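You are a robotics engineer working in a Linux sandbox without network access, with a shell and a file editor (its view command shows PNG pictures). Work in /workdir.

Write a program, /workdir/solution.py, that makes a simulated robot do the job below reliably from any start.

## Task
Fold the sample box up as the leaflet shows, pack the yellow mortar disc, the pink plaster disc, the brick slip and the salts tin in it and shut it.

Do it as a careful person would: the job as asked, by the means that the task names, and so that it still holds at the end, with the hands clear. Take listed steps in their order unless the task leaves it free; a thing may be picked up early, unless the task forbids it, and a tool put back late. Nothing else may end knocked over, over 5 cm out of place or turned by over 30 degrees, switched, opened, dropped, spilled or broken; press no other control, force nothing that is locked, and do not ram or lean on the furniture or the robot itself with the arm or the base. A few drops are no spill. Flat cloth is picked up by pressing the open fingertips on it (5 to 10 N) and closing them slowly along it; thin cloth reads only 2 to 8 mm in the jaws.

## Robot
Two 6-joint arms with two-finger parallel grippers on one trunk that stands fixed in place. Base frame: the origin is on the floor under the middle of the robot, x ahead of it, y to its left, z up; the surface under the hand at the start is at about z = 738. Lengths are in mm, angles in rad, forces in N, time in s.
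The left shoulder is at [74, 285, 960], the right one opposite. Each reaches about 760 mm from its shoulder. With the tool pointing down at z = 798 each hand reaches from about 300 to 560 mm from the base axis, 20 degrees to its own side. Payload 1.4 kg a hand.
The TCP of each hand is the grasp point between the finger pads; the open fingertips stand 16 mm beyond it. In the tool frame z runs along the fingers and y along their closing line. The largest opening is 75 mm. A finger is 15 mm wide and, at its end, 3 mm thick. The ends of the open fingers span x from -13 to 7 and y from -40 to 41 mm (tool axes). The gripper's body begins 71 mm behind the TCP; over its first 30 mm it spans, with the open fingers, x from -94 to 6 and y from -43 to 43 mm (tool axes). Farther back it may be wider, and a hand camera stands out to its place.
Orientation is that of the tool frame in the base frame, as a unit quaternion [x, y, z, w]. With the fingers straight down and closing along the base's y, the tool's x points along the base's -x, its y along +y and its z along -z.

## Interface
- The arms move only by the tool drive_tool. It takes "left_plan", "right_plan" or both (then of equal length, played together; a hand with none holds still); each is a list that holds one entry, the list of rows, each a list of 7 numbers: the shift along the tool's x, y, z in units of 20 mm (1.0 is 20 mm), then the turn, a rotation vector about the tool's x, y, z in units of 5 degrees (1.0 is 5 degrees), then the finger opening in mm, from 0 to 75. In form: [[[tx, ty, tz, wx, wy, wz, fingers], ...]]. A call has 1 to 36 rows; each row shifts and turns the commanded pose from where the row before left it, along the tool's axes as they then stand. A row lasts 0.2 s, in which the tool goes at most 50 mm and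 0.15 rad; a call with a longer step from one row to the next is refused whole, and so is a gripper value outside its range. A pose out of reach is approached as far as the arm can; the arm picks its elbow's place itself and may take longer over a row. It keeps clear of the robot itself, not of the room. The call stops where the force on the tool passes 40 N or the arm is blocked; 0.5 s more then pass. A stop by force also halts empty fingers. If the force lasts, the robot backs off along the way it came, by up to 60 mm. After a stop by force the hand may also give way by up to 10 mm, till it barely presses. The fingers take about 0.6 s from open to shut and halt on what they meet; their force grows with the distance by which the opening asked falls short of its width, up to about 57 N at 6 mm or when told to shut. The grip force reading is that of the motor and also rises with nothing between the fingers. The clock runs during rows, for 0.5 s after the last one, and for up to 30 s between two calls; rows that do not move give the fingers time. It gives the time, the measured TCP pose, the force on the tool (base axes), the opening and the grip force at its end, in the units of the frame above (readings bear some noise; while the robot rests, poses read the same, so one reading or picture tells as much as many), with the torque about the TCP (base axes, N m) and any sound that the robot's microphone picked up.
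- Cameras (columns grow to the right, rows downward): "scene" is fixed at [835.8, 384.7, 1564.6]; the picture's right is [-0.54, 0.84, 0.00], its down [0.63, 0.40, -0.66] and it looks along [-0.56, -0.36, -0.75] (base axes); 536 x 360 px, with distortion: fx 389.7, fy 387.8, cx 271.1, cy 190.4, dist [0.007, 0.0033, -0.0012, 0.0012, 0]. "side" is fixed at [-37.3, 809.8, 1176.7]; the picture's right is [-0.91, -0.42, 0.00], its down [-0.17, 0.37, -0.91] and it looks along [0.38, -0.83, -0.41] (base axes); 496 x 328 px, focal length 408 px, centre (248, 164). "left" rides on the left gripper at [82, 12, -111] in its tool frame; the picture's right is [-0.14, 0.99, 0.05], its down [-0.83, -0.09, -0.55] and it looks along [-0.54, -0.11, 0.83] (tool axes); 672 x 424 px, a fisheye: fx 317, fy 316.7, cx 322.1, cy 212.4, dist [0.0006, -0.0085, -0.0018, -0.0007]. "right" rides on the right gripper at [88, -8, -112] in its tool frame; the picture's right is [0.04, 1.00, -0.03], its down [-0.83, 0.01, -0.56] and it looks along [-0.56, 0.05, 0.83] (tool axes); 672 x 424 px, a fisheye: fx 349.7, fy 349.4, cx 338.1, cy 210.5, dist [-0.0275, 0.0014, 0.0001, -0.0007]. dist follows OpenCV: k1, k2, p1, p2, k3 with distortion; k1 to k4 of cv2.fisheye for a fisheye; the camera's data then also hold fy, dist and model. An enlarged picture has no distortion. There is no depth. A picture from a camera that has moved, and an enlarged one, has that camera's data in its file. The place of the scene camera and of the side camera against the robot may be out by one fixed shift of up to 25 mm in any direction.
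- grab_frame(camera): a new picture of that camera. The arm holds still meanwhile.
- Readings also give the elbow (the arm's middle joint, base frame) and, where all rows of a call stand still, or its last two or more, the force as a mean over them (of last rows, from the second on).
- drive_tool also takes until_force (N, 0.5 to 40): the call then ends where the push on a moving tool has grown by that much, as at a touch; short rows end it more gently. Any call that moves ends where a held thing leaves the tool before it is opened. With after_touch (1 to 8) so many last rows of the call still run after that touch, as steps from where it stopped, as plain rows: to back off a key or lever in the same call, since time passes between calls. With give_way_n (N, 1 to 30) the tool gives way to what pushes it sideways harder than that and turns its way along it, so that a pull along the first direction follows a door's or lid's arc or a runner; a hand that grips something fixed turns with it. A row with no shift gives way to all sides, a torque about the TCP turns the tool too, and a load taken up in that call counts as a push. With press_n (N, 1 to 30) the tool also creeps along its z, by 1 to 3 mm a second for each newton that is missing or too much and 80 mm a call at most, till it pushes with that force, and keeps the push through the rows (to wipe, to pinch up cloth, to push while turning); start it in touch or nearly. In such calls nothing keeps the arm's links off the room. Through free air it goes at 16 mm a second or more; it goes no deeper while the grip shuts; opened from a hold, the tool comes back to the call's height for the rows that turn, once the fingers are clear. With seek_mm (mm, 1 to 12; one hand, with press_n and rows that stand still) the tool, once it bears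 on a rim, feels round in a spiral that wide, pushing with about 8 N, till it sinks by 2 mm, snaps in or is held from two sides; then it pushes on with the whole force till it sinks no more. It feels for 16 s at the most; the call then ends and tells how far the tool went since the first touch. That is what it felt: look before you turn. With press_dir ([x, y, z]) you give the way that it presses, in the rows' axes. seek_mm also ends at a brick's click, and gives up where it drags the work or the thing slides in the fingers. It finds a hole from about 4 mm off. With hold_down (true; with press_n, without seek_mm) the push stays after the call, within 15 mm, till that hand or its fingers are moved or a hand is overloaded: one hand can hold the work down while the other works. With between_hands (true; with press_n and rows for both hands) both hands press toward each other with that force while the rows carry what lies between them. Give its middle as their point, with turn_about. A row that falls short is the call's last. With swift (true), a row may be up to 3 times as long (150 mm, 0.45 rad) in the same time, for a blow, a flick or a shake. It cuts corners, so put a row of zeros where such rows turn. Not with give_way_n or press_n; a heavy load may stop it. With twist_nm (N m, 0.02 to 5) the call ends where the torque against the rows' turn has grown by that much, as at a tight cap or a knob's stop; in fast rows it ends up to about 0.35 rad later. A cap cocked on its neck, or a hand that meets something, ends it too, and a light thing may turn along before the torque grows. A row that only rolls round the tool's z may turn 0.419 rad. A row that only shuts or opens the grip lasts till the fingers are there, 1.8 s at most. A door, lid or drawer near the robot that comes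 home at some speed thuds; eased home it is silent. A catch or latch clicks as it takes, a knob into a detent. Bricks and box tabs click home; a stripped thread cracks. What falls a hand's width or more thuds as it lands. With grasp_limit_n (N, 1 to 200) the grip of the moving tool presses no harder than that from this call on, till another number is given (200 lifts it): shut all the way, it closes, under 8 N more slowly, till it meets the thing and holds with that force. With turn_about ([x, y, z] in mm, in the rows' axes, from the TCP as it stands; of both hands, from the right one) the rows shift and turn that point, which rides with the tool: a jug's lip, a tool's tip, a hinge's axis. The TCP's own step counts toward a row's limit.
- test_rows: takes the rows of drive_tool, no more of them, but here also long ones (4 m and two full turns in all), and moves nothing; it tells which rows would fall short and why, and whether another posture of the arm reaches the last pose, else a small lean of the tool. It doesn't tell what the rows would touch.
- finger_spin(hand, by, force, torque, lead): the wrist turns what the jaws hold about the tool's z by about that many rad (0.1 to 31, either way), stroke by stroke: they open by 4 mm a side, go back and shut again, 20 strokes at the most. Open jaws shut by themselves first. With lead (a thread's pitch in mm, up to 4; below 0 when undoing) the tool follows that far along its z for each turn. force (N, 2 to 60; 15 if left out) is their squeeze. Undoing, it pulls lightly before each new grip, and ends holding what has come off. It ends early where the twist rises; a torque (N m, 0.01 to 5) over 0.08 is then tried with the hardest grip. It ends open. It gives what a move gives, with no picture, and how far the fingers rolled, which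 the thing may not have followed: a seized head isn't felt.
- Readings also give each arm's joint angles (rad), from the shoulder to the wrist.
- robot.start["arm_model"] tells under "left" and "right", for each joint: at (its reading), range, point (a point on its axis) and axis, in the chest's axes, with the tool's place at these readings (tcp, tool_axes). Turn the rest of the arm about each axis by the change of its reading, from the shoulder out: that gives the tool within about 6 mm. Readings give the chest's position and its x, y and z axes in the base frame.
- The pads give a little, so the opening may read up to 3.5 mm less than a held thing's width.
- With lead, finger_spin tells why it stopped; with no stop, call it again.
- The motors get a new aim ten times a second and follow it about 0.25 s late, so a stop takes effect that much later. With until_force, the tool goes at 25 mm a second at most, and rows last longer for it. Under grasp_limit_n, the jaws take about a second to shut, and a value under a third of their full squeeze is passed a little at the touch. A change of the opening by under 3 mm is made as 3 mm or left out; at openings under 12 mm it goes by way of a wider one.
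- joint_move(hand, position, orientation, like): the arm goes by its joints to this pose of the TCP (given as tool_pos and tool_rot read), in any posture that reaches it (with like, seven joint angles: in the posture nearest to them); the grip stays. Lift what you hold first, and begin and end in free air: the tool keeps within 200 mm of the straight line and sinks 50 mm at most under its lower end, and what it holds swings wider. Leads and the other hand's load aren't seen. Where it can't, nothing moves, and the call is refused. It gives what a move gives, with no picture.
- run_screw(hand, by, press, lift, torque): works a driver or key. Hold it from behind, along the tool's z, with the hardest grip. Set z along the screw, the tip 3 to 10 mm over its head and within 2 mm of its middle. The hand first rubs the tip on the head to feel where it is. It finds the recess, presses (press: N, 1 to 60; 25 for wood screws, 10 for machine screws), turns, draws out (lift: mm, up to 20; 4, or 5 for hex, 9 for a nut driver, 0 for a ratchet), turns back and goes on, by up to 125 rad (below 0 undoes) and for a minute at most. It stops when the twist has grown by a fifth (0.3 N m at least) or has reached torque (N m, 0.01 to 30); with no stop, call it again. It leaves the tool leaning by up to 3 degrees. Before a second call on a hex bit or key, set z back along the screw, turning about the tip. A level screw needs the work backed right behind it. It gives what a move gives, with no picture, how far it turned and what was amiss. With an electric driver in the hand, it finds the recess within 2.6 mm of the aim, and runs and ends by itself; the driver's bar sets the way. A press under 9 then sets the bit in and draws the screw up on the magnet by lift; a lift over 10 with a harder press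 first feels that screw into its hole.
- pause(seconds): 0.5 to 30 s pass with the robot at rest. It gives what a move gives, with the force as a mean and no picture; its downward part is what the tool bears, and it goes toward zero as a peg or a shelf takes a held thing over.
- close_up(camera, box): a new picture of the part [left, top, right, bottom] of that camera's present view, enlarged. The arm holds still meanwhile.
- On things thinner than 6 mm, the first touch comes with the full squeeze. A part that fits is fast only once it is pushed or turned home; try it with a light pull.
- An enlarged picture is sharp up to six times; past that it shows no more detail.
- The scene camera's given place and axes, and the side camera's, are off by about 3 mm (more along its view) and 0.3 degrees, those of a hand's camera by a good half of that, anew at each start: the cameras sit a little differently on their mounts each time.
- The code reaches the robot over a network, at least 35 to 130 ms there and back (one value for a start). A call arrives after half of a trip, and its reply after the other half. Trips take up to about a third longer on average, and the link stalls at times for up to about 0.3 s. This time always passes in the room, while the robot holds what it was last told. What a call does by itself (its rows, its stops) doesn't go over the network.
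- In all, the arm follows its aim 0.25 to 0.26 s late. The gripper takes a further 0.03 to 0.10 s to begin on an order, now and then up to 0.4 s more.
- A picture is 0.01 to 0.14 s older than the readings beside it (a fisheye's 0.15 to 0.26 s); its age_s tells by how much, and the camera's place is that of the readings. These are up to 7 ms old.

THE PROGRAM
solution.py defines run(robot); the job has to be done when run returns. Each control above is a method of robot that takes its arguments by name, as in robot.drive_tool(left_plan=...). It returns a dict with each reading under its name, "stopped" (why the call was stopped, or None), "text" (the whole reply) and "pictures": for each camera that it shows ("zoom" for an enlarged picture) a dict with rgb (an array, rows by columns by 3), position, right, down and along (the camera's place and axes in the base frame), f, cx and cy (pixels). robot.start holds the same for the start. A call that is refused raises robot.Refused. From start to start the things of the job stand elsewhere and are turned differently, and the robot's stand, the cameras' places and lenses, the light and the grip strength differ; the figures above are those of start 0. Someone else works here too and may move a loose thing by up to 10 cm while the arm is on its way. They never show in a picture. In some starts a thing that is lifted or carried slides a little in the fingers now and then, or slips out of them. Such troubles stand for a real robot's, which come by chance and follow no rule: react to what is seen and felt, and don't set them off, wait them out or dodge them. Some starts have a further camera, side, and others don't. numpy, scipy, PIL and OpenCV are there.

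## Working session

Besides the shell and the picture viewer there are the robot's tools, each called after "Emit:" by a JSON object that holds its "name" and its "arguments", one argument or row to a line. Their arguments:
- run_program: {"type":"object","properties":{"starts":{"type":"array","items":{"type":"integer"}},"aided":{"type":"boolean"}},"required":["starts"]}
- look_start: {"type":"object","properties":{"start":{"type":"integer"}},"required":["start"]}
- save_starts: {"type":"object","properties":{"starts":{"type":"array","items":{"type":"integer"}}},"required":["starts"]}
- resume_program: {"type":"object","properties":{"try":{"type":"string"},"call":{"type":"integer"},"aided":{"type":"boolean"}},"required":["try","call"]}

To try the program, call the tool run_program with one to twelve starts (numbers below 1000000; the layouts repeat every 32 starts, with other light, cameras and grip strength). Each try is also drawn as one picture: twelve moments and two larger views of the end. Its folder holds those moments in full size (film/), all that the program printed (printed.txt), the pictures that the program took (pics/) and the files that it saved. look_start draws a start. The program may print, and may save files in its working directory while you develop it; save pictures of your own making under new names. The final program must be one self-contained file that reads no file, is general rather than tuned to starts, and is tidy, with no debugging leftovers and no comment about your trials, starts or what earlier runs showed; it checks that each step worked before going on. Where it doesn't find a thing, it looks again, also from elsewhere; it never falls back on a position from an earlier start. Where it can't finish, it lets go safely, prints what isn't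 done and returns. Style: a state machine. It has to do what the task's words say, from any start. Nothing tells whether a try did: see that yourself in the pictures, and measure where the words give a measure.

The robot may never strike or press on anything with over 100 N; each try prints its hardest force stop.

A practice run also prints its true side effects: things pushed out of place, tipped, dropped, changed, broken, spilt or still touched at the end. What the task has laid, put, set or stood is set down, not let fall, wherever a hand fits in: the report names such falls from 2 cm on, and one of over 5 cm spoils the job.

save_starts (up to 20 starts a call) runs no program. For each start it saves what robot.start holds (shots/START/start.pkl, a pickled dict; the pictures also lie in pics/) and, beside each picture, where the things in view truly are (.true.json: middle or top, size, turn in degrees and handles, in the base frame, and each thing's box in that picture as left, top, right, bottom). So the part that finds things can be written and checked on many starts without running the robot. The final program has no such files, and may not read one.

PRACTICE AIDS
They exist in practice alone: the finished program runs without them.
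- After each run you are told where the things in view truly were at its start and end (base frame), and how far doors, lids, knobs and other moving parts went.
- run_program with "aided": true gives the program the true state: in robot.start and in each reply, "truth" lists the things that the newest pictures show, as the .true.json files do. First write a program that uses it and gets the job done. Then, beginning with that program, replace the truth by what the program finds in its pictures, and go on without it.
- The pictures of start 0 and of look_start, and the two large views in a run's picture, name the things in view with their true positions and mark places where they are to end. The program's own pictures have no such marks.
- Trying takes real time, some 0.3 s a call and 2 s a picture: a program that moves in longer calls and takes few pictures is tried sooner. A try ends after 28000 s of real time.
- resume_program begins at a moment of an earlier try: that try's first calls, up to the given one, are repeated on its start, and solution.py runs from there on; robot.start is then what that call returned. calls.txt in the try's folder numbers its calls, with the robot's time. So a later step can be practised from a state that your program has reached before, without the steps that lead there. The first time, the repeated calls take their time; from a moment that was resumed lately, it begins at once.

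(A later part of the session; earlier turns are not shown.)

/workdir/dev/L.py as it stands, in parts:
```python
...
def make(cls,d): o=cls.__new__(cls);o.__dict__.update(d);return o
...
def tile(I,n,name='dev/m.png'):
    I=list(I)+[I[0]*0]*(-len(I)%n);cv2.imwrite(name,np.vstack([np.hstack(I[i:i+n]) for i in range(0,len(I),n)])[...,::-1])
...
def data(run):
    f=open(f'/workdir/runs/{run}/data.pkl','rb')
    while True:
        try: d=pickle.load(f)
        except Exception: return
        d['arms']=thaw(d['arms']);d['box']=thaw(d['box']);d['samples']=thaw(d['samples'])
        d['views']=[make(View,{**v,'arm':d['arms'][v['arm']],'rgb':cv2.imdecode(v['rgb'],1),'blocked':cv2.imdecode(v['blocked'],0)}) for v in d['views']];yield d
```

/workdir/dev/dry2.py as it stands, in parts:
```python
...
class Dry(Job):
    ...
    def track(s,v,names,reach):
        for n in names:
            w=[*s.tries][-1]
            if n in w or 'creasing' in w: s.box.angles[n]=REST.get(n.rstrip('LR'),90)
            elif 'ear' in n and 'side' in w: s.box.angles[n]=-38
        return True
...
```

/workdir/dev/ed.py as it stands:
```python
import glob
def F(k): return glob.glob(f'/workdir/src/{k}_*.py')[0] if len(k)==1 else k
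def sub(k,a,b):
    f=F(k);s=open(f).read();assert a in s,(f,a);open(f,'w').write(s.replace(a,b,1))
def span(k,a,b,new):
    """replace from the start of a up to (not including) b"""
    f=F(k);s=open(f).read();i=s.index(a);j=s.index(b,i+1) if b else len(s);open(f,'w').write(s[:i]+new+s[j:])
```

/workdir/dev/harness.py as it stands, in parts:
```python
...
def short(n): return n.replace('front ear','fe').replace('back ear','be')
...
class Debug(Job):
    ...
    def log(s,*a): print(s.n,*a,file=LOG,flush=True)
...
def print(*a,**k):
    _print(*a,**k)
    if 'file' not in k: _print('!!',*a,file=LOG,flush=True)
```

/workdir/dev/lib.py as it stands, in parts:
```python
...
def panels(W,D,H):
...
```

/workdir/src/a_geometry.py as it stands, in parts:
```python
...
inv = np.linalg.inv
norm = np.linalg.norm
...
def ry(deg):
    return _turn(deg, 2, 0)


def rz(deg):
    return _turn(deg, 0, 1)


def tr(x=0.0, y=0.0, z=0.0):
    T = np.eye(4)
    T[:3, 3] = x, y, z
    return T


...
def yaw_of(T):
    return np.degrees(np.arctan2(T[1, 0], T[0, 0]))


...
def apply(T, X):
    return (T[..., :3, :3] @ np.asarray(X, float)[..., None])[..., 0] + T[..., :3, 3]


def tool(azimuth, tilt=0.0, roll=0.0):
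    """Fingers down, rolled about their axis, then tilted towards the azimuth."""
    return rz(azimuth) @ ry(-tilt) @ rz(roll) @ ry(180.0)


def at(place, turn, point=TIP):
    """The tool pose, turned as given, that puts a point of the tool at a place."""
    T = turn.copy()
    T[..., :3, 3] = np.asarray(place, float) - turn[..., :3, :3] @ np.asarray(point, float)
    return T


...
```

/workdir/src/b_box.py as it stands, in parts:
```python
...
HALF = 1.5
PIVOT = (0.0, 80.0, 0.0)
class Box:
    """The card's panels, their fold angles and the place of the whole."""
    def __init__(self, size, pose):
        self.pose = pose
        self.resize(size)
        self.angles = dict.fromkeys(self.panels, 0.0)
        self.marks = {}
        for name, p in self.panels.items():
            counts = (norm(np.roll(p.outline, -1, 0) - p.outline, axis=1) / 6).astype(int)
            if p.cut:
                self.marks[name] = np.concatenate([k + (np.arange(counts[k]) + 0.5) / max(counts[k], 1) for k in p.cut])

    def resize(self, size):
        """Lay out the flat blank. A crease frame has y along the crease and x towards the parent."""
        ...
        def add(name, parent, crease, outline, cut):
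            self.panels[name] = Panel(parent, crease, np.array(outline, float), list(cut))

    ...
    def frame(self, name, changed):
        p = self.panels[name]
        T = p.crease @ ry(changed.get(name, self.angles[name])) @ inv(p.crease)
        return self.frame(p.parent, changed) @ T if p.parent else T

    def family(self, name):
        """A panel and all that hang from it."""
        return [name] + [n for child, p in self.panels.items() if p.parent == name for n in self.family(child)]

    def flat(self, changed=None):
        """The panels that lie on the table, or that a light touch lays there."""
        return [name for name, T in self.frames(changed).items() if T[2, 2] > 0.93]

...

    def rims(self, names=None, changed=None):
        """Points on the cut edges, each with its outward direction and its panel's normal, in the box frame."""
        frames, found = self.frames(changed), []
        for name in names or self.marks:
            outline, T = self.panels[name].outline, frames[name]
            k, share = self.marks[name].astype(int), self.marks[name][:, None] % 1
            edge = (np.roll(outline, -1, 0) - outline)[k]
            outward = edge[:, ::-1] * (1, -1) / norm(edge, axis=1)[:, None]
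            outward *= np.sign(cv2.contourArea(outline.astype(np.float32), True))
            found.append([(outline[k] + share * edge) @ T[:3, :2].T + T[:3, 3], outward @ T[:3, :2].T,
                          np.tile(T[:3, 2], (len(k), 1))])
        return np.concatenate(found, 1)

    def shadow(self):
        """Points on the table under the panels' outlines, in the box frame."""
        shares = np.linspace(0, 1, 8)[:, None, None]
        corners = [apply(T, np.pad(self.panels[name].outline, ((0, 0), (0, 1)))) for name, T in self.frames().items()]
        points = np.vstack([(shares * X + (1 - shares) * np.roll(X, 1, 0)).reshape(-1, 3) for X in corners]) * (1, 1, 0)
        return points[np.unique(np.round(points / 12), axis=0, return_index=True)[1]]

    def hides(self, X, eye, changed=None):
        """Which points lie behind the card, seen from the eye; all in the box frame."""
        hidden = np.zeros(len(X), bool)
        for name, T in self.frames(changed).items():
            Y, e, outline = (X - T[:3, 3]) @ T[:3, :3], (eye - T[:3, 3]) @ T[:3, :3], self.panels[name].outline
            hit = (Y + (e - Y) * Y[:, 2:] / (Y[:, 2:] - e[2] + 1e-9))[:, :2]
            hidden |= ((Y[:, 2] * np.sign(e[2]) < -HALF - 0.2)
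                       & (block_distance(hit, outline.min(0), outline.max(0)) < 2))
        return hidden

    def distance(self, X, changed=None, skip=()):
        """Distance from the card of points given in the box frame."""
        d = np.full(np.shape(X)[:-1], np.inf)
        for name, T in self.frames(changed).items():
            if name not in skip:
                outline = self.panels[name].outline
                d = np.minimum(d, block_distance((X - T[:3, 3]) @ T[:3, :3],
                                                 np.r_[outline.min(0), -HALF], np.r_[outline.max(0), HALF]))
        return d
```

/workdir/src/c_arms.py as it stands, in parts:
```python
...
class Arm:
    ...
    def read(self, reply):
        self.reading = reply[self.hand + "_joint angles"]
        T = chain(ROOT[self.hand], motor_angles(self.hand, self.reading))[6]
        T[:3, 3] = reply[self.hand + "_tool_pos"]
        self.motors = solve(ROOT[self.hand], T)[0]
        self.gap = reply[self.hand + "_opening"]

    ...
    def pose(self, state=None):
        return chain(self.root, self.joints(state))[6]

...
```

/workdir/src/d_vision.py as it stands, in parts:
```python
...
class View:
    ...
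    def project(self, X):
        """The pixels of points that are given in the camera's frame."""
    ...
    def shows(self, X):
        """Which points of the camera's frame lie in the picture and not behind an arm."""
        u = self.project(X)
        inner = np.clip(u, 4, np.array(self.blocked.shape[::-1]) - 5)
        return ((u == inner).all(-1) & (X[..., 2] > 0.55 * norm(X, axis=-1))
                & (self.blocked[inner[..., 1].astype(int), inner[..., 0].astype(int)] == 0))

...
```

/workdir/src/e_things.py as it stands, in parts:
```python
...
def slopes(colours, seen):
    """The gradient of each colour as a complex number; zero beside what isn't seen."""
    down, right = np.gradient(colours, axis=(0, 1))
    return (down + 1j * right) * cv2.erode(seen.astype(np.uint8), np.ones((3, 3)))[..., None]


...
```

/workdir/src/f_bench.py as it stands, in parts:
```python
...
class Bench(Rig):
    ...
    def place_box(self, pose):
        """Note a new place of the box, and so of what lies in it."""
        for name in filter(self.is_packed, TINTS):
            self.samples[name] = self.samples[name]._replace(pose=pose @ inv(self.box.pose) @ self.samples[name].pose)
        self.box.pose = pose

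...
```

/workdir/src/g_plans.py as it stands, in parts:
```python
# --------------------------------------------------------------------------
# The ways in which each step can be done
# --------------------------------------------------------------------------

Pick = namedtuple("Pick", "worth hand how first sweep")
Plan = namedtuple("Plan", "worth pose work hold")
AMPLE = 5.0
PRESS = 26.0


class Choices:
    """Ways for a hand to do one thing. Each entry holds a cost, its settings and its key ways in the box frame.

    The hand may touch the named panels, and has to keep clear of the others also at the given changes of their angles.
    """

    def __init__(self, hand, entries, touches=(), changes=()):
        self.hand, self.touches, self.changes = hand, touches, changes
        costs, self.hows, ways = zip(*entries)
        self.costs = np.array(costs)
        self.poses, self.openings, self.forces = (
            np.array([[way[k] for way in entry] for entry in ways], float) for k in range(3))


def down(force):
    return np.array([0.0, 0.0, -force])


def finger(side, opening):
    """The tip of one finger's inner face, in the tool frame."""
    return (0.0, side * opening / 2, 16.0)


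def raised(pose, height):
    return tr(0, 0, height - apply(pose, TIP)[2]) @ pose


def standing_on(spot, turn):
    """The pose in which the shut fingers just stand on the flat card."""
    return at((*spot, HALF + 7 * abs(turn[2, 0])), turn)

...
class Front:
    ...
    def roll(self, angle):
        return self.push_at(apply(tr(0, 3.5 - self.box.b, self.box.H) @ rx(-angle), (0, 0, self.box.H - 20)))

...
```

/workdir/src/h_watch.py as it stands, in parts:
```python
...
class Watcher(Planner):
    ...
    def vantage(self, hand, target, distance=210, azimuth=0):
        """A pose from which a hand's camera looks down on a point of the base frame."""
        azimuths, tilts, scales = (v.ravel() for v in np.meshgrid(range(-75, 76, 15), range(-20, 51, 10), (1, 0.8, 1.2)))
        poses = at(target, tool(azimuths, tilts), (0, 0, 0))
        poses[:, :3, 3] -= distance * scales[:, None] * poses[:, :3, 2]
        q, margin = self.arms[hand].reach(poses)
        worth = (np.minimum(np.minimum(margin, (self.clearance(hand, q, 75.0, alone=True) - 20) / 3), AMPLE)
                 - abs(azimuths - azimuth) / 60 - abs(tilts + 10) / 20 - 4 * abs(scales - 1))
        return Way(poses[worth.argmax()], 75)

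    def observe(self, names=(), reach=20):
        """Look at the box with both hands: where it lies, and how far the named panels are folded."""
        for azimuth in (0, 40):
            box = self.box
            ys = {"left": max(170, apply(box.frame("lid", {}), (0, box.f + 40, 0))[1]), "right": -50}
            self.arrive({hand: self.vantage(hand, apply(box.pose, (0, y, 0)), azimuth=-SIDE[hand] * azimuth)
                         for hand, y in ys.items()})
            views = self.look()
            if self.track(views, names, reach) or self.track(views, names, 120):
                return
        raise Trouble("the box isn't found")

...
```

```bash
cd /workdir && for s in 0 5; do awk '/=== front/{f++} f==1' runs/068_start$s/log.txt | grep -v "transfer\|rise\|samples\|leave_hold\|let_go\|slide" | cut -c1-150 | awk '/=== back/{exit} {print}' | head -42; done
```

```text
316 === front t=728 real=596
316 plan 3.5 right [405. -55.] -3 here 0s
321 track [405. -55.] -3 | 
322  take_hold+5 l[-3 77  0] e[-3  2 -3] o0 
323  pinch_up+8 r[  -3 -170   -2] e[-3 -4 -2] o75 
324  pinch_up+10 r[  -2 -167   -2] e[-2 -5 -2] o65 
325  pinch_up+15 r[   0 -152    2] e[ 0 -3 -1] o60 top=4 inner=4
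326  pinch_up+15 r[   0 -154    3] e[ 0 -5  0] o60 top=8 inner=9
327  pinch_up+15 r[  -2 -157    6] e[ -2 -10   2] o49 top=4 inner=36 feR=96
328  pinch_up+18 r[  -2 -151    7] e[-2 -2 -1] o74 top=-0 inner=13 feR=91
329  pinch_up+20 r[  -2 -181    7] e[-2 -2 -1] o74 
330  roll_front+8 r[   0 -204    0] e[0 0 2] o75 
331  roll_front+11 r[   0 -198   20] e[0 2 0] o75 front=5 top=4 inner=20
332  roll_front+11 r[   0 -182   48] e[0 5 0] o75 front=14 top=10 inner=29
333  roll_front+11 r[   0 -167   71] e[-1  2 -1] o75 front=28
334  roll_front+11 r[  -1 -137   92] e[-1  1 -2] o75 feL=85 front=49 inner=26
335  roll_front+11 r[  -1 -113  103] e[-1  3 -1] o75 feL=87 front=64 top=8
336  roll_front+12 r[  -1 -219  100] e[-1 -2 -1] o74 front=29 top=1 inner=15
337  roll_front+13 r[  -2 -214   43] e[-2 -2 -1] o44 
338  roll_front+14 r[   0 -101   86] e[ 0 -9 -4] o43 front=76 top=6 inner=22
339  roll_front+15 r[  3 -46  33] e[ 3  1 10] o44 feL=96 front=91 top=63 inner=64 feR=94
340  roll_front+19 r[  1 -76  14] e[ 1 -3 -4] o34 feL=90 front=88 top=72 inner=81 feR=90
341  roll_front+19 r[ -3 -78   1] e[ -3  -3 -10] o30 top=74 inner=84 sideR=88
342  roll_front+19 r[ -3 -80   2] e[-3 -1 -8] o24 inner=90
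343  roll_front+19 r[ -3 -87   2] e[-3 -3 -8] o8 front=90 top=70 inner=111
344  roll_front+23 r[ -1 -82  15] e[-1  2 -4] o22 top=65 inner=100
345  roll_front+24 r[ -1 -87  15] e[-1 -2 -4] o9 top=70 inner=110
346  roll_front+26 r[ -2 -87  13] e[-2 -2 -4] o9 
347  roll_front+26 r[ -1 -86   3] e[ -1  -1 -14] o9 top=72 inner=108
348  roll_front+26 r[ -3 -88   2] e[ -3  -3 -15] o9 
349  roll_front+27 r[ -3 -87   1] e[ -3  -2 -11] o9 
350  roll_front+23 r[ -1 -82  16] e[-1  3 -3] o22 top=62 inner=101
351  roll_front+24 r[ -1 -86  16] e[-1 -2 -3] o9 top=66 inner=114
352  roll_front+26 r[  0 -87  17] e[ 0 -2  0] o9 
353  roll_front+26 r[  0 -87  16] e[ 0 -2 -1] o8 
354  roll_front+26 r[ -2 -88  15] e[-2 -3 -2] o9 
355  roll_front+27 r[ -1 -87  16] e[-1 -2  4] o9 
356  roll_front+23 r[  0 -82  15] e[ 0  3 -4] o22 top=61 inner=103
357  roll_front+24 r[  0 -87  15] e[ 0 -2 -4] o8 top=65 inner=115
358  roll_front+26 r[  1 -87  16] e[ 1 -2 -1] o8 
359  roll_front+26 r[  1 -87  15] e[ 1 -2 -2] o8 
360  roll_front+26 r[ -1 -88  14] e[-1 -3 -3] o8 
292 === front t=679 real=555
292 plan 3.8 right [472.  51.] 1 here 0s
297 track [472.  51.] 1 | 
298  take_hold+5 l[-35  46  -1] e[-5  1 -4] o0 
299  pinch_up+8 r[  -2 -177   -2] e[-2 -1 -2] o74 
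300  pinch_up+10 r[  -2 -174   -2] e[-2 -2 -2] o70 
301  pinch_up+15 r[  -1 -156    1] e[-1  3 -2] o64 top=4 inner=4
302  pinch_up+15 r[   0 -159    3] e[0 0 0] o63 top=8 inner=8
303  pinch_up+15 r[  -1 -164    5] e[-1 -7  1] o50 top=4 inner=34
304  pinch_up+18 r[  -2 -159    6] e[-1  0 -2] o75 top=-1 inner=12
305  pinch_up+20 r[  -1 -188    6] e[-1  2 -2] o75 
306  roll_front+8 r[   0 -214    0] e[0 1 2] o75 
307  roll_front+11 r[  -1 -208   21] e[-1  3  0] o75 front=4 top=5 inner=20
308  roll_front+11 r[   0 -191   49] e[-1  6  0] o75 front=13 top=11 inner=30
309  roll_front+11 r[  -1 -174   71] e[-1  5 -1] o75 front=29 inner=28
310  roll_front+11 r[   0 -145   93] e[-1  4 -2] o75 front=50 top=9 inner=26
311  roll_front+11 r[   0 -120  103] e[-1  6 -1] o75 front=66 top=8 inner=23
312  roll_front+12 r[   1 -226   97] e[ 1  1 -3] o75 front=30 top=1 inner=14
313  roll_front+13 r[  -1 -220   44] e[-1  2 -1] o44 
314  roll_front+14 r[  -1 -111   82] e[-1 -9 -8] o44 front=77 top=5 inner=19
315  roll_front+15 r[  3 -55  47] e[ 4  2 24] o44 feL=98 front=91 top=63 inner=48
316  roll_front+19 r[  1 -83   9] e[ 1  0 -9] o36 feL=92 top=97 inner=54 sideR=90 feR=92
317  roll_front+19 r[  1 -86   2] e[ 1 -1 -9] o30 inner=60
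318  roll_front+19 r[  0 -90   3] e[ 0 -1 -7] o23 feL=90 front=89 top=85 inner=81 feR=90
319  roll_front+19 r[  1 -96   3] e[ 1 -1 -7] o8 top=69 inner=111 sideR=88
320  roll_front+23 r[ -1 -97  15] e[-1 -2 -4] o22 inner=109
321  roll_front+24 r[  1 -95  18] e[ 1 -1 -1] o9 
322  roll_front+26 r[  1 -95  19] e[1 0 2] o9 
323  roll_front+26 r[  1 -95  19] e[1 0 2] o9 top=74 inner=107
324 heard click, click
324  roll_front+26 r[  0 -96  15] e[ 0 -1 -2] o9 top=80 inner=100
325  roll_front+27 r[  1 -96  17] e[ 1 -1  5] o9 
326  roll_front+30 r[  1 -96  18] e[ 1 -1  6] o55 
334 track [472.  51.] 1 | 
```

```bash
cd /workdir && for s in 0 5; do grep "fold_flange+1\|fold_ear+[69]" runs/068_start$s/log.txt | cut -c1-110 ; done; awk '/=== back/{f++} f==1' runs/068_start5/log.txt | grep -v "rise\|leave_hold\|let_go\|slide\|swing_over\|pinch_up\|fold_fl\|take_hold\|track\|transfer+[237] \|transfer+14" | cut -c1-140
```

```text
128  fold_flange+10 r[-58 -18  24] e[-4  0 18] o75 sideL=149 beL=-33 feL=-33
130  fold_flange+12 r[-114  -17   68] e[-1  1 -2] o75 sideL=94 beL=-39 feL=-36
197  fold_flange+10 l[74 21 16] e[20  2  8] o75 sideR=141 beR=-11 feR=-11
199  fold_flange+12 l[112  22  65] e[-1  4 -5] o75 sideR=86 beR=-9 feR=-9
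214  fold_ear+6 r[ 85 -73  33] e[ 12 -18   2] o0 feR=165 box[ 4.  4. -0.]
215  fold_ear+9 r[  68 -110   74] e[ 0 -1 -1] o0 feR=91
230  fold_ear+6 l[86 58 33] e[10  4  2] o0 beR=172 box[ 2. -3. -1.]
231  fold_ear+9 l[ 67 110  76] e[-1  2  0] o0 beR=96 box[ 2. -3. -1.]
246  fold_ear+6 r[-88 -62  28] e[-12  -8  -3] o0 beL=-12 feL=172 box[-5. -3. -2.]
247  fold_ear+9 r[ -71 -116   74] e[-1 -2 -2] o0 feL=95 box[-4. -4. -2.]
276  fold_ear+6 l[-81  62  29] e[-6  8 -2] o0 beL=166 box[ 3. -1. -0.]
277  fold_ear+9 l[-70 116  73] e[ 1  2 -2] o0 beL=92 box[ 3. -1. -0.]
292  fold_ear+6 r[-84 -58  29] e[-7 -6 -2] o0 feL=172 box[ 1. -4. -2.]
293  fold_ear+9 r[ -72 -116   75] e[-1 -2  0] o0 feL=100 box[ 1. -4. -2.]
308  fold_ear+6 l[-82  57  31] e[-5  4 -1] o0 beL=172
309  fold_ear+9 l[-70 117  74] e[ 1  3 -1] o0 beL=99
104  fold_flange+10 l[75 18 18] e[21 -1 10] o75 sideR=140 feR=-11 beR=-11
106  fold_flange+12 l[112  19  67] e[-1  1 -3] o75 sideR=86 feR=-9 beR=-9
160  fold_flange+10 r[-46 -24   2] e[ 9 -7 -2] o75 
162  fold_flange+12 r[-114  -18   69] e[-1  0 -2] o75 
205  fold_flange+10 r[-64 -16  23] e[-9  2 16] o75 sideL=148 feL=-29 beL=-29
207  fold_flange+12 r[-114  -15   69] e[-1  3 -1] o75 sideL=95 feL=-36 beL=-40
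222  fold_ear+6 r[ 87 -61  35] e[8 2 3] o0 feR=172
223  fold_ear+9 r[  71 -120   76] e[1 1 0] o0 feR=96
238  fold_ear+6 r[-81 -67  29] e[-8 -2 -3] o0 feL=172
239  fold_ear+9 r[ -71 -123   73] e[ 0  0 -3] o0 feL=96
254  fold_ear+6 l[85 67 33] e[9 4 1] o0 beR=172 box[ 3. -4. -0.]
255  fold_ear+9 l[ 68 119  74] e[ 0  1 -2] o0 beR=96 box[ 3. -3. -0.]
284  fold_ear+6 l[-80  71  28] e[-8  6 -4] o0 beL=172
285  fold_ear+9 l[-72 123  74] e[-1  0 -2] o0 beL=96
419  fold_flange+10 l[-56 282   6] e[1 0 1] o75 wingL=172
421  fold_flange+12 l[-109  281   68] e[-1 -1 -2] o75 wingL=103
469  fold_flange+10 l[ 62 284   6] e[5 2 1] o75 wingR=172
471  fold_flange+12 l[106 284  66] e[-2  2 -4] o75 wingR=103
334 === back t=760 real=636
334 plan 3.4 left [472.  51.] 1 here 0s
364  crease_back+7 l[  0 366  61] e[ 0  0 -3] o75 
366  crease_back+9 l[  1 373  11] e[1 9 0] o25 
367  crease_back+10 l[  0 365  14] e[0 2 1] o2 flap=36
369  crease_back+11 l[  2 127 267] e[2 7 1] o2 back=75 lid=10 flap=7
370  crease_back+12 l[  0 364  14] e[0 2 1] o2 back=1 lid=-1 flap=37
371  crease_back+13 l[  1 331  22] e[1 0 2] o2 flap=120
372  crease_back+14 l[ -2 353  19] e[-2  0 -2] o30 flap=61
373  crease_back+15 l[ -2 389  97] e[-2 -1 -3] o30 
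380 === wings t=862 real=733
380 plan 0.5 left [400.   0.] 0 MOVE 13s
394 plan 1.6 left [400.  -1.] 1 here 0s
428 === wings t=972 real=826
428 plan 1.2 left [399.  -0.] 0 here 0s
478 === wings t=1078 real=918
478 === line_up t=1078 real=918
478 plan 3.6 left [460. -25.] 0 MOVE 0s
492 === line_up t=1106 real=937
492 plan 5.0 left [457. -27.] 1 here 0s
492 === pack t=1106 real=937
496 samples brick [ 340. -302.]/[ 340. -302.]
500 samples brick [ 340. -302.]/[ 340. -302.]
504  transfer+8 r[ 48 -40   2] e[-3  3 -3] o46 
511 === pack t=1144 real=963
515 samples yello [ 346. -464.]/[ 345. -465.]
519 samples yello [ 346. -464.]/[ 345. -465.]
524  transfer+8 r[-57  61   3] e[-3  1 -4] o52 
531 === pack t=1183 real=988
535 samples pink  [ 271. -213.]/[ 271. -212.]
539 samples pink  [ 271. -214.]/[ 271. -212.]
543  transfer+8 r[-57 -49   2] e[-2  1 -3] o52 
550 === pack t=1218 real=1012
554 samples salts [ 273. -523.]/[ 273. -524.]
558 samples salts [ 273. -525.]/[ 273. -524.]
562  transfer+8 r[-155 -494   -2] e[ 4  2 -4] o49 
564 === pack t=1242 real=1026
568 samples salts [ 306. -524.]/[ 306. -523.]
572  transfer+8 r[-130 -493   -2] e[ 4  3 -4] o49 
574 === pack t=1257 real=1036
578 samples salts [ 326. -521.]/[ 328. -524.]
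582 samples salts [ 331. -518.]/[ 328. -524.]
586 samples salts [ 328. -521.]/[ 328. -524.]
590 samples salts [ 329. -518.]/[ 328. -524.]
594  transfer+8 r[-129 -491   -2] e[ 2  4 -4] o49 
596 === pack t=1287 real=1056
600 samples salts [ 331. -526.]/[ 331. -529.]
604 samples salts [ 330. -527.]/[ 331. -529.]
608  transfer+8 r[-130 -492   -2] e[ 3  3 -4] o48 
610 === pack t=1308 real=1070
614 samples salts [ 332. -520.]/[ 332. -522.]
619  transfer+8 r[47 64  5] e[2 5 0] o49  box[3. 1. 0.]
!! pack: the right hand fell short of its way
619 === recover t=1336 real=1088
629 === pack t=1349 real=1099
629 === shut t=1349 real=1099
629 plan 5.0 left [466. -24.] 0 here 0s
636  shut_lid+5 l[ -3 392   8] e[-3  0 -4] o0 
637  shut_lid+6 l[  4 177 205] e[ 0  3 -6] o0 lid=9 flap=61 box[ 2. -5. -1.]
638  shut_lid+8 l[  2 140 114] e[ 2  5 -3] o0 back=65 box[ 2. -5. -1.]
639  shut_lid+8 l[  0 104 106] e[ 0  5 -6] o0 back=82 box[ 2. -5. -1.]
640  shut_lid+8 l[  3  86 142] e[ 3  3 -3] o0 back=90 lid=7 box[ 2. -5. -1.]
641  shut_lid+8 l[  2  62 163] e[ 2  5 -4] o0 lid=17 box[ 2. -5. -1.]
642  shut_lid+8 l[  1  88 175] e[ 1  1 -2] o0 lid=10 box[ 2. -5. -1.]
645  shut_lid+10 r[   1 -108   41] e[ 1 -4 -1] o0  box[ 2. -4. -1.]
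646  shut_lid+12 l[  2 -10 103] e[ 2  4 -3] o0 lid=67 box[ 2. -4. -1.]
647  shut_lid+13 r[  -1 -144   99] e[-1  0 -2] o0  box[ 2. -4. -1.]
648  shut_lid+14 r[ -1 -85  81] e[-1  0 -5] o0 lid=64 flap=108 box[ 3. -7. -1.]
649  shut_lid+16 l[  2 -13 107] e[2 1 3] o0 r[ -1 -86  80] e[-1  0 -4] o0  box[ 3. -8. -1.]
650  shut_lid+16 l[  2 -16 102] e[2 1 6] o0 r[ -1 -86  72] e[-1  0 -6] o0 lid=67 flap=110 box[ 3. -8. -1.]
651  shut_lid+16 l[  3 -20  95] e[ 3 -1  8] o0 r[ -2 -88  65] e[-2 -2 -9] o0 lid=71 flap=114 box[  3. -10.  -1.]
652  shut_lid+16 l[  3 -22  79] e[3 0 0] o0 r[ -2 -88  65] e[-2 -2 -9] o0 lid=81 flap=124 box[  3. -10.  -1.]
653  shut_lid+16 l[  3 -23  79] e[ 3 -1  4] o0 r[ -2 -89  64] e[ -2  -3 -10] o0  box[  3. -10.  -1.]
654  shut_lid+17 r[   0 -170   95] e[ 0 -1 -1] o0 back=88 lid=88 flap=91 box[  3. -10.  -1.]
655  shut_lid+18 l[  1 -24  67] e[ 1  0 11] o0 back=91 lid=86 flap=94 box[  3. -10.  -1.]
661 === finish t=1410 real=1168
!! 663 done real=1171 {'ng the sideL': 2, 'cing the box': 2, 'packing': 8}
```

```bash
cd /workdir && cat >> dev/L.py <<'EOF'
def tbox(d):
    b=Box(d['box'].size,None);t=d['truth']['sample box'];P=d['G']@tr(*t['centre'])@rz(t['yaw']);b.pose=tr(*P[:2,3],d['box'].pose[2,3])@rz(yaw_of(P));b.angles.update(d['ang']);return b
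def over(v,b,col=(0,255,0),im=None):
    im=v.rgb.copy() if im is None else im;T=inv(v.pose())@b.pose;X=b.rims()[0];X=apply(T,X[~b.hides(X,inv(T)[:3,3])])
    for u in v.project(X[v.shows(X)]): cv2.circle(im,(int(u[0]+.5),int(u[1]+.5)),1,col,-1)
    return im
EOF
cat > dev/t3.py <<'EOF'
exec(open('/workdir/dev/L.py').read())
D=[d for d in data('068_start5') if d['kind']=='track'];print([(d['n'],d['reach']) for d in D])
I=[]
for n in (212,292,380,478):
    d=min(D,key=lambda d:abs(d['n']-n));I+=[over(v,tbox(d)) for v in d['views']]
tile(I,2)
EOF
python3 dev/t3.py
```

```text
[(79, 10), (113, 20), (132, 10), (141, 30), (146, 10), (169, 20), (174, 10), (214, 20), (219, 10), (230, 20), (235, 10), (246, 20), (251, 10), (262, 20), (267, 10), (276, 30), (281, 10), (292, 20), (297, 10), (334, 20), (339, 10), (380, 20), (385, 10), (394, 30), (399, 10), (428, 20), (433, 10), (478, 20), (483, 10), (492, 30), (511, 20), (531, 20), (550, 20), (629, 40), (634, 10), (661, 20)]
```

View /workdir/dev/m.png

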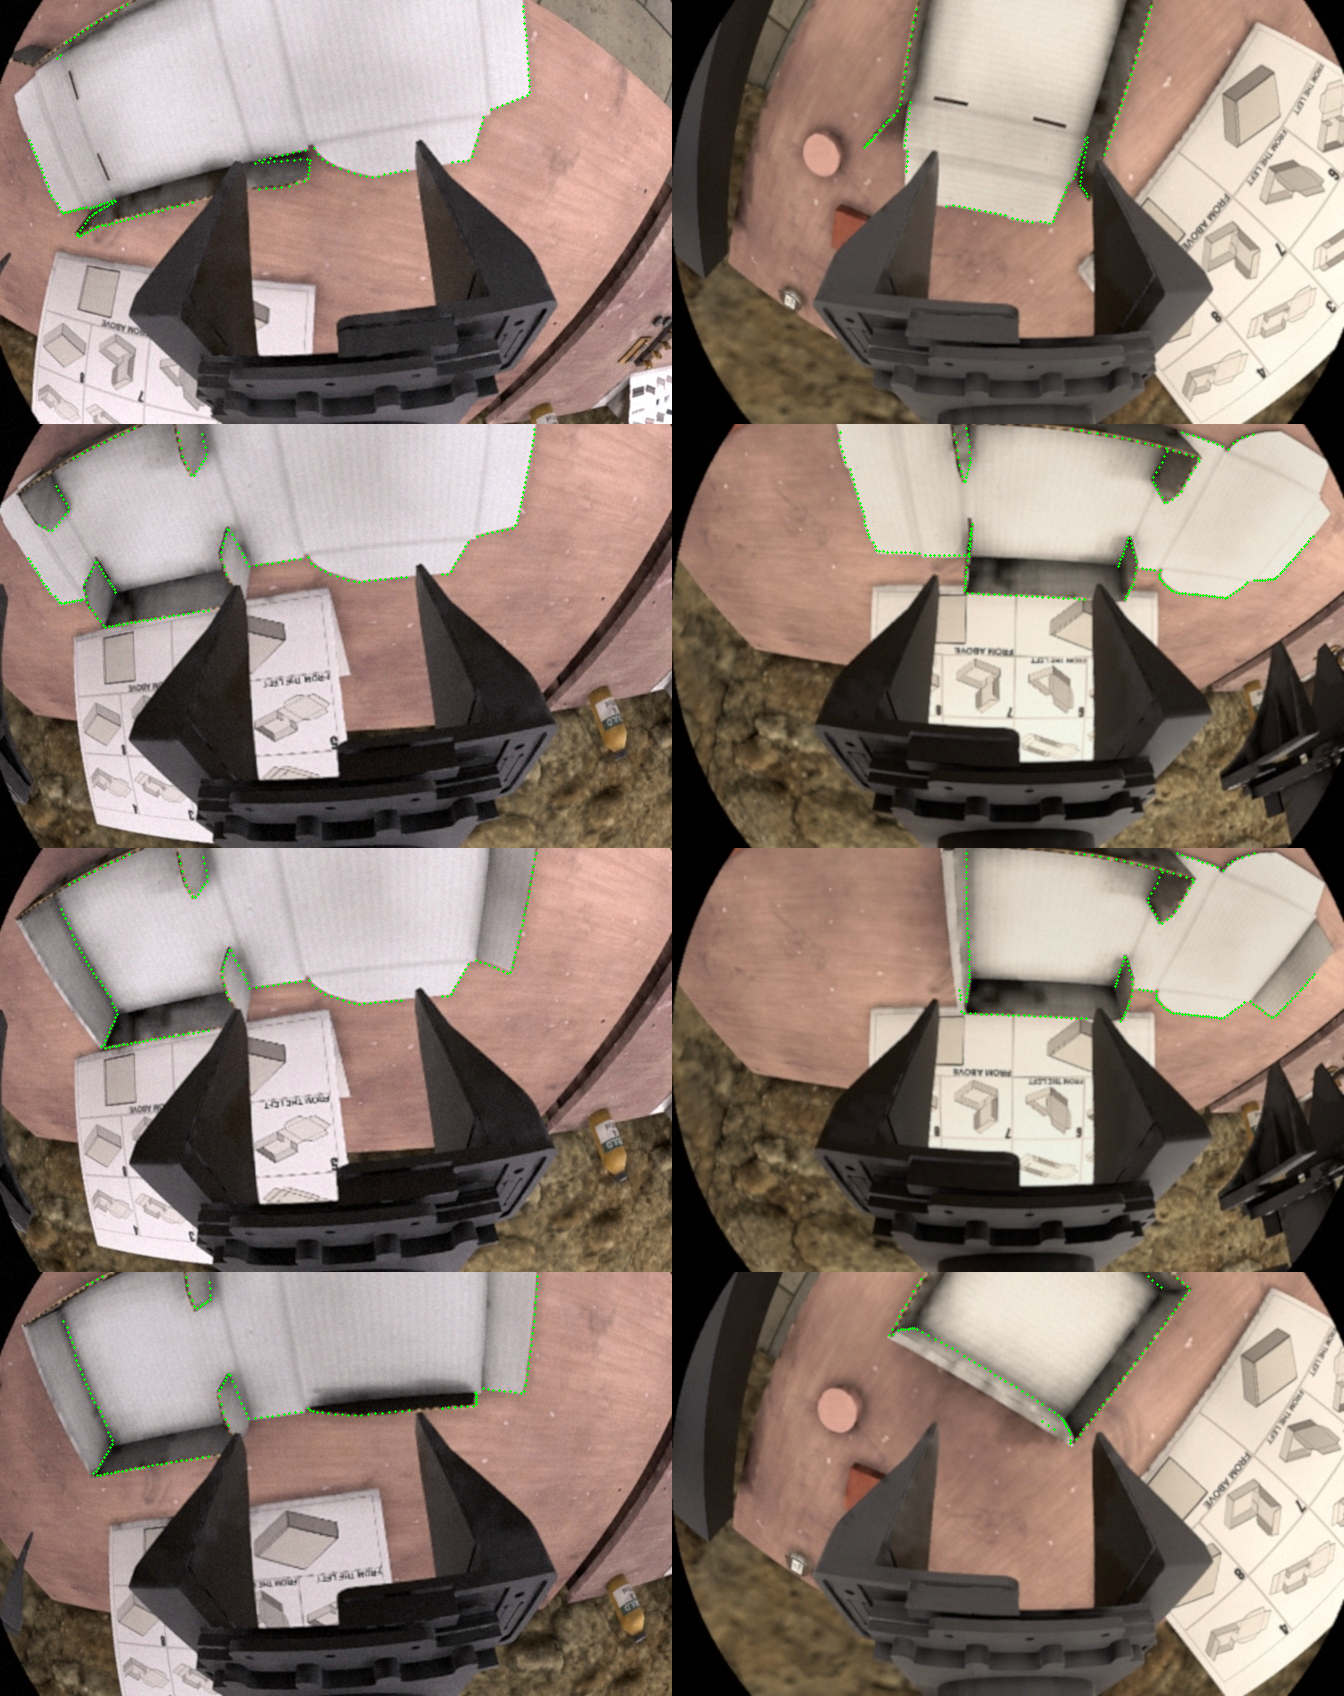

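```bash
cd /workdir && cat > dev/p1.py <<'EOF'
import sys;sys.path.insert(0,'dev')
from ed import *
span('b','    def rims(','    def shadow(','''    def rim(self, name):
        """Points on a panel's cut edges and the outward directions there, on the flat blank."""
        outline, marks = self.panels[name].outline, self.marks[name]
        k = marks.astype(int)
        edge = (np.roll(outline, -1, 0) - outline)[k]
        outward = edge[:, ::-1] * (1, -1) / norm(edge, axis=1)[:, None]
        outward *= np.sign(cv2.contourArea(outline.astype(np.float32), True))
        return np.pad([outline[k] + marks[:, None] % 1 * edge, outward], ((0, 0), (0, 0), (0, 1)))

    def rims(self):
        """Points on all cut edges, each with its outward direction and its panel's normal, in the box frame."""
        found = []
        for name, T in self.frames().items():
            X, outward = self.rim(name)
            found.append([apply(T, X), outward @ T[:3, :3].T, np.tile(T[:3, 2], (len(X), 1))])
        return np.concatenate(found, 1)

    def lines(self, name):
        """Points on the edges that a picture may show of a panel, and their directions, on the flat blank."""
        X, outward = self.rim(name)
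        along, panel = np.cross(outward, (0, 0, 1)), self.panels[name]
        if self.angles[name] > 50:
            ys = (panel.outline - panel.crease[:2, 3]) @ panel.crease[:2, 1]
            ridge = apply(panel.crease, [(1, y, -1) for y in np.arange(ys.min() + 4, ys.max(), 8)])
            X, along = np.vstack([X, ridge]), np.vstack([along, 0 * ridge + panel.crease[:3, 1]])
        return X, along

''')
sub('b','''            if p.cut:
                self.marks[name] = np.concatenate([k + (np.arange(counts[k]) + 0.5) / max(counts[k], 1) for k in p.cut])
''','''            self.marks[name] = np.array([k + (i + 0.5) / counts[k] for k in p.cut for i in range(counts[k])])
''')
span('b','    def hides(','    def distance(','''    def hides(self, X, eye, names):
        """Which points lie behind the named panels, seen from the eye; all in the box frame."""
        hidden, frames = X[..., 2] < -4, self.frames()
        for name in set(names) - set(self.flat()):
            T, outline = frames[name], self.panels[name].outline
            Y, e = (X - T[:3, 3]) @ T[:3, :3], (eye - T[:3, 3]) @ T[:3, :3]
            behind = Y[..., 2] * np.sign(e[2]) < -HALF - 0.2
            Y = Y[behind]
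            hit = (Y + (e - Y) * Y[:, 2:] / (Y[:, 2:] - e[2]))[:, :2]
            hidden[behind] |= ((hit > outline.min(0) - 1) & (hit < outline.max(0) + 1)).all(1)
        return hidden

''')
open('src/e_track.py','w').write('''# --------------------------------------------------------------------------
# Following the box as it is moved and folded
# --------------------------------------------------------------------------

FOLD_RANGES = {"side": (0, 135), "front ear": (-70, 140), "back ear": (-70, 140), "wing": (0, 135), "front": (0, 92),
               "top": (0, 95), "inner": (0, 125), "back": (0, 95), "lid": (-50, 96), "flap": (-10, 125)}


class Sight:
    """The edges in a view, to be matched with those of the box."""

    def __init__(self, view, box):
        self.view, self.box = view, box
        self.placing = inv(view.pose()) @ box.pose
        image = np.log(cv2.GaussianBlur(view.rgb.astype(np.float32), (0, 0), 1.0) + 20)
        square = (slopes(image, view.blocked == 0) ** 2).mean(-1)
        grain = square / (np.sqrt(abs(square)) + 0.015) ** 2
        self.sharp = self.grain = np.dstack([grain.real, grain.imag]).astype(np.float32)

    def blur(self, pixels):
        self.grain = cv2.GaussianBlur(self.sharp, (0, 0), pixels) * np.float32(np.hypot(1, pixels / 2.5))

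    def open_to(self, X, names):
        return ~self.box.hides(X, inv(self.placing)[:3, 3], names)

    def match(self, T, X, along):
        """For each pose of the box frame and each point of a line: above zero where an edge runs that way, zero out of view."""
        T = self.placing @ T
        turn = np.swapaxes(T[:, :3, :3], 1, 2)
        X = X @ turn + T[:, None, :3, 3]
        pixels = self.view.project(X)
        way = (self.view.project(X + along @ turn) - pixels) @ (1j, 1) * norm(X, axis=-1) / self.view.lens["f"]
        grain = cv2.remap(self.grain, pixels.astype(np.float32), None, cv2.INTER_LINEAR) @ (1, 1j)
        return self.view.shows(X) * np.minimum(abs(way), 1) * (-(grain * np.exp(-2j * np.angle(way))).real - 0.2)


def slide_by(steps):
    """Poses from rows of x, y and turn about the pivot; the turn is given as the way in mm of the blank's ends."""
    return at(np.add(PIVOT, steps * (1, 1, 0)), rz(steps[:, 2] / 4), PIVOT)


def match_place(sights, names, reach, start=(0, 0, 0)):
    """The slide (x, y, turn) within reach that fits the named panels to the sights best; and the points' matches."""
    box, lines = sights[0].box, []
    frames = box.frames()
    X = np.vstack([apply(frames[name], box.lines(name)[0]) for name in names])
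    along = np.vstack([box.lines(name)[1] @ frames[name][:3, :3].T for name in names])
    for sight in sights:
        seen = sight.open_to(X, box.panels)
        lines.append((X[seen], along[seen]))
    step = 0.8 * np.sqrt(reach)
    best, count = np.array(start, float), int(reach / step)
    while True:
        steps = best + step * np.array(list(product(range(-count, count + 1), repeat=3)))
        every, matches = 1 + count // 4, []
        for sight, (X, along) in zip(sights, lines):
            sight.blur(max(0.7, 0.7 * step))
            matches.append(sight.match(slide_by(steps), X[::every], along[::every]))
        matches = np.hstack(matches)
        k = (every * matches.sum(1) - 3 * norm(steps - start, axis=1) / reach).argmax()
        best, step, count = steps[k], step / 2, 2
        if step < 0.3:
            return best, matches[k]


def match_folds(sights, names, name="floor", bases=np.eye(4)[None], merits=np.zeros(1)):
    """For each given pose of a panel's parent: the best match of the panel and all that hang from it, and their angles.

    Only the named panels may have turned. With each angle comes the match of that panel's family.
    """
    box = sights[0].box
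    panel, now = box.panels[name], box.angles[name]
    fixed = set(box.panels) - {member for other in names for member in box.family(other)}
    angles = np.arange(*FOLD_RANGES[name.rstrip("LR")], 15 if name == "top" else 2.0) if name in names else np.array([now])
    T = (bases[:, None] @ panel.crease @ ry(angles) @ inv(panel.crease)).reshape(-1, 4, 4)
    score = np.tile(-np.minimum(abs(angles - now) / 25, 1.5), len(bases))
    X, along = box.lines(name)
    if name not in fixed and len(X):
        points = apply(T[:, None], X)
        score += sum((sight.match(T, X, along) * sight.open_to(points, fixed)).sum(1) for sight in sights)
        score -= (points[..., 2] < -5).sum(1)
    merits = np.repeat(merits, len(angles)) + score
    children = [child for child, p in box.panels.items() if p.parent == name and not fixed >= set(box.family(child))]
    kept = np.argsort(-merits)[:40 if children else 400]
    score, results = score[kept], [{} for _ in kept]
    for child in children:
        gains, found = match_folds(sights, names, child, T[kept], merits[kept])
        score += gains
        for result, more in zip(results, found):
            result.update(more)
    best, found = np.full(len(bases), -50.0), [{}] * len(bases)
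    for k, total, result in zip(kept, score, results):
        base, turn = divmod(k, len(angles))
        if total > best[base]:
            best[base], found[base] = total, {name: (angles[turn], total), **result}
    return best, found


''')
sub('h','''    def observe(''','''    def track(self, views, names, reach):
        """Find the box within reach of its last place, and the angles of the named panels. Tells whether it is found."""
        box = self.box
        fixed = set(box.panels) - {member for name in names for member in box.family(name)}
        sights = [Sight(view, box) for view in views]
        slide, matches = match_place(sights, sorted(fixed), reach)
        self.quality = (matches.sum(), np.count_nonzero(matches))
        if matches.sum() < 0.22 * max(np.count_nonzero(matches), 50):
            return False
        shift = slide_by(slide[None])[0]
        if names:
            for sight in sights:
                sight.placing = sight.placing @ slide_by(match_place([sight], sorted(fixed), 2, slide)[0][None])[0]
            folds = match_folds(sights, names)[1][0]
            self.folds = folds
            box.angles.update({name: folds[name][0] for name in names})
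        self.place_box(box.pose @ shift)
        return not names or folds[names[0]][1] > 3

    def observe(''')
sub('h','''        poses = at(target, tool(azimuths, tilts), (0, 0, 0))
        poses[:, :3, 3] -= distance * scales[:, None] * poses[:, :3, 2]
''','''        poses = at(target, tool(azimuths, tilts), (-60, 0, 0))
        poses[:, :3, 3] -= distance * scales[:, None] * poses[:, :3, 2]
''')
EOF
python3 dev/p1.py; cat > dev/t4.py <<'EOF'
exec(open('/workdir/dev/L.py').read())
for r in sys.argv[1:]:
  E=[]
  for d in data(r):
    if d['kind']!='track' or d['G'] is None: continue
    j=make(Job,dict(box=d['box'],samples={},arms=d['arms'],folds={}));t=time.time();tb=tbox(d)
    ok=j.track(d['views'],d['names'],d['reach']);e=inv(tb.pose)@j.box.pose;e=np.r_[apply(e,PIVOT)[:2]-PIVOT[:2],yaw_of(e)];E.append([*abs(e),j.quality[0]/j.quality[1],time.time()-t])
    if not ok or abs(e*(1,1,3)).max()>2.5 or d['names']: print(d['n'],'' if ok else 'LOST',e,'q%.2f/%d'%(j.quality[0]/j.quality[1],j.quality[1]),*[f"{short(k)}:{j.box.angles[k]:.0f}/{d['ang'].get(k,0):.0f}{'' if k in d['fresh'] else '?'}({j.folds.get(k,(0,0))[1]:.0f})" for k in d['names']])
  print(r,len(E),np.mean(E,0).round(2).tolist(),np.max(E,0).round(2).tolist(),np.min(E,0)[3].round(2))
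EOF
python3 dev/t4.py 068_start5 068_start2 > dev/o1.txt 2>&1 & python3 dev/t4.py 068_start0 > dev/o2.txt 2>&1; wait; cat dev/o1.txt dev/o2.txt
```

```text
113  [-0.7 -0.6  0.1] q0.48/246 sideR:110/86(52) feR:0/-9(15) beR:0/-9(12)
141  [-0.   0.   0.2] q0.50/195 sideR:110/86(42)
169  [-1.8 -0.1  0.2] q0.39/303 sideL:0/1?(23) feL:0/0(13) beL:0/0?(0)
214  [-1.4 -0.5 -0.2] q0.41/305 sideL:110/95(18) feL:-2/-36(5) beL:0/-40?(0)
219 LOST [0. 0. 0.] q0.20/310
230  [-0.5 -0.6  0.1] q0.31/237 sideR:112/86(37) feR:0/96(2) beR:-2/-9(10)
246  [-1.  -0.6 -0.4] q0.34/313 sideL:106/90(19) feL:-2/96(5) beL:-40/-40?(-0)
262  [ 0.1 -0.3  0.1] q0.34/252 sideR:112/86(30) feR:2/96(0) beR:0/96(8)
276  [ 0.8 -0.9 -0.1] q0.44/200 sideL:92/90(20) sideR:88/86?(66)
292  [-0.7 -0.   0.2] q0.37/405 sideL:92/90(26) feL:96/96(7) beL:96/96(6)
380  [-2.2 -0.4  0.6] q0.32/379 back:6/1(45) lid:-8/-1(36) flap:64/61?(9)
394  [ 0.2  1.  -0.3] q0.35/64 sideL:92/90?(7) sideR:90/89(28) front:88/90(49)
399 LOST [ 0.  0. -0.] q0.21/203
428 LOST [-0.4 -0.1 -0. ] q0.24/430 wingL:0/103(0)
433 LOST [-0.  0. -0.] q0.21/432
478  [-0.2 -0.5 -0.1] q0.23/389 wingR:120/103(14)
492  [ 0.7 -0.9 -0.1] q0.42/222 sideL:92/90(14) sideR:92/89?(48) front:90/90(50)
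661  [ 6.8 -1.8 -0.1] q0.24/206 back:86/88(15) lid:90/88(10) flap:88/91(17)
068_start5 36 [1.0, 0.53, 0.23, 0.33, 0.36] [6.82, 1.84, 0.56, 0.5, 0.79] 0.2
153  [-0.  -0.3 -1. ] q0.39/354
190  [ 0.1 -0.3 -0.2] q0.49/253 sideR:36/34?(66) feR:0/0?(17) beR:0/0(26)
217  [ 0.4  0.2 -0.2] q0.51/244 sideR:116/80(34) feR:2/-1?(13) beR:4/-1(10)
237  [-0.   0.  -0.1] q0.52/257 sideR:120/82(63) feR:0/-1?(16) beR:0/-1(12)
256  [ 2.   0.4 -0.9] q0.52/254 sideR:120/82(62) feR:0/-1?(15) beR:-2/-1(12)
261  [ 3.8  0.3 -0.5] q0.29/400
276  [ 1.7 -0.6 -0.8] q0.52/259 sideR:120/83(65) feR:0/-1?(16) beR:-2/-1(13)
068_start2 14 [1.03, 0.5, 0.37, 0.43, 0.37] [3.79, 1.58, 1.03, 0.52, 0.75] 0.29
137  [-0.1 -0.2  0.3] q0.48/399 sideL:96/94(27) feL:2/-36(7) beL:-2/-39(9)
161 LOST [1.9 0.4 0.1] q0.52/402 sideL:94/90(2)
206  [0.8 0.2 0.4] q0.54/265 sideR:120/86(44) feR:-2/-9(15) beR:0/-9(13)
211 LOST [ 0.  0. -0.] q0.21/353
222  [0.6 0.1 0.8] q0.51/273 sideR:112/86(37) feR:0/91(4) beR:-2/-9(14)
238  [ 1.1 -0.3  0.6] q0.52/265 sideR:86/86(33) feR:92/91(10) beR:96/96(8)
254  [-0.2  0.5  0.5] q0.36/460 sideL:90/90(9) feL:96/95(9) beL:2/-23?(0)
259  [-2.2 -0.6  0.9] q0.33/343
268  [ 0.2 -0.2  0.7] q0.52/252 sideL:96/90(20) sideR:90/86(36)
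284  [0.6 0.1 0.6] q0.38/508 sideL:92/89(27) feL:76/76(7) beL:0/92(12)
300  [0.7 0.4 0.4] q0.39/455 sideL:94/89(24) feL:2/100(8) beL:-2/73(6)
316  [ 0.1 -0.2  0.6] q0.39/502 sideL:94/89(32) feL:76/80(5) beL:100/99(12)
370  [0.6 0.9 0.6] q0.26/512 front:54/52(37) top:0/40(38) inner:106/68(39)
410  [ 1.5 -0.1 -0.2] q0.32/515 front:36/32(35) top:15/31(33) inner:68/56(33)
450  [-0.   1.  -0.4] q0.30/585 front:32/13(29) top:90/37(27) inner:32/66(29)
485  [-0.7  0.3  0.4] q0.30/581 front:76/12(17) top:45/40(20) inner:22/93(21)
068_start0 30 [0.76, 0.42, 0.4, 0.37, 0.37] [2.21, 1.26, 0.87, 0.54, 0.86] 0.21
```

```bash
cd /workdir && cat >> dev/L.py <<'EOF'
def marks(v,b,k=1.0,crop=None):
    s=Sight(v,b);im=cv2.resize(v.rgb,None,fx=k,fy=k,interpolation=cv2.INTER_CUBIC);m=cv2.resize(v.blocked,im.shape[1::-1])>0;im[m]=im[m]*.7+(0,0,60)
    for n,T in b.frames().items():
        X,a=b.lines(n)
        if not len(X): continue
        m=s.match(T[None],X,a)[0]*s.open_to(apply(T,X),b.panels)
        for u,q in zip((v.project(apply(s.placing@T,X))+.5)*k,m):
            if q: cv2.circle(im,(int(u[0]),int(u[1])),1,(0,255,0) if q>.3 else (255,255,0) if q>0 else (255,0,0),-1)
    return im if crop is None else im[:int(crop*k)]
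EOF
cat > dev/t3.py <<'EOF'
exec(open('/workdir/dev/L.py').read())
D={d['n']:d for d in data('068_start5') if d['kind']=='track'}
tile([marks(D[n]['views'][i],tbox(D[n]),1.9,225) for n,i in ((292,0),(428,1),(219,0))],1)
EOF
python3 dev/t3.py
```

```text
(no output)
```

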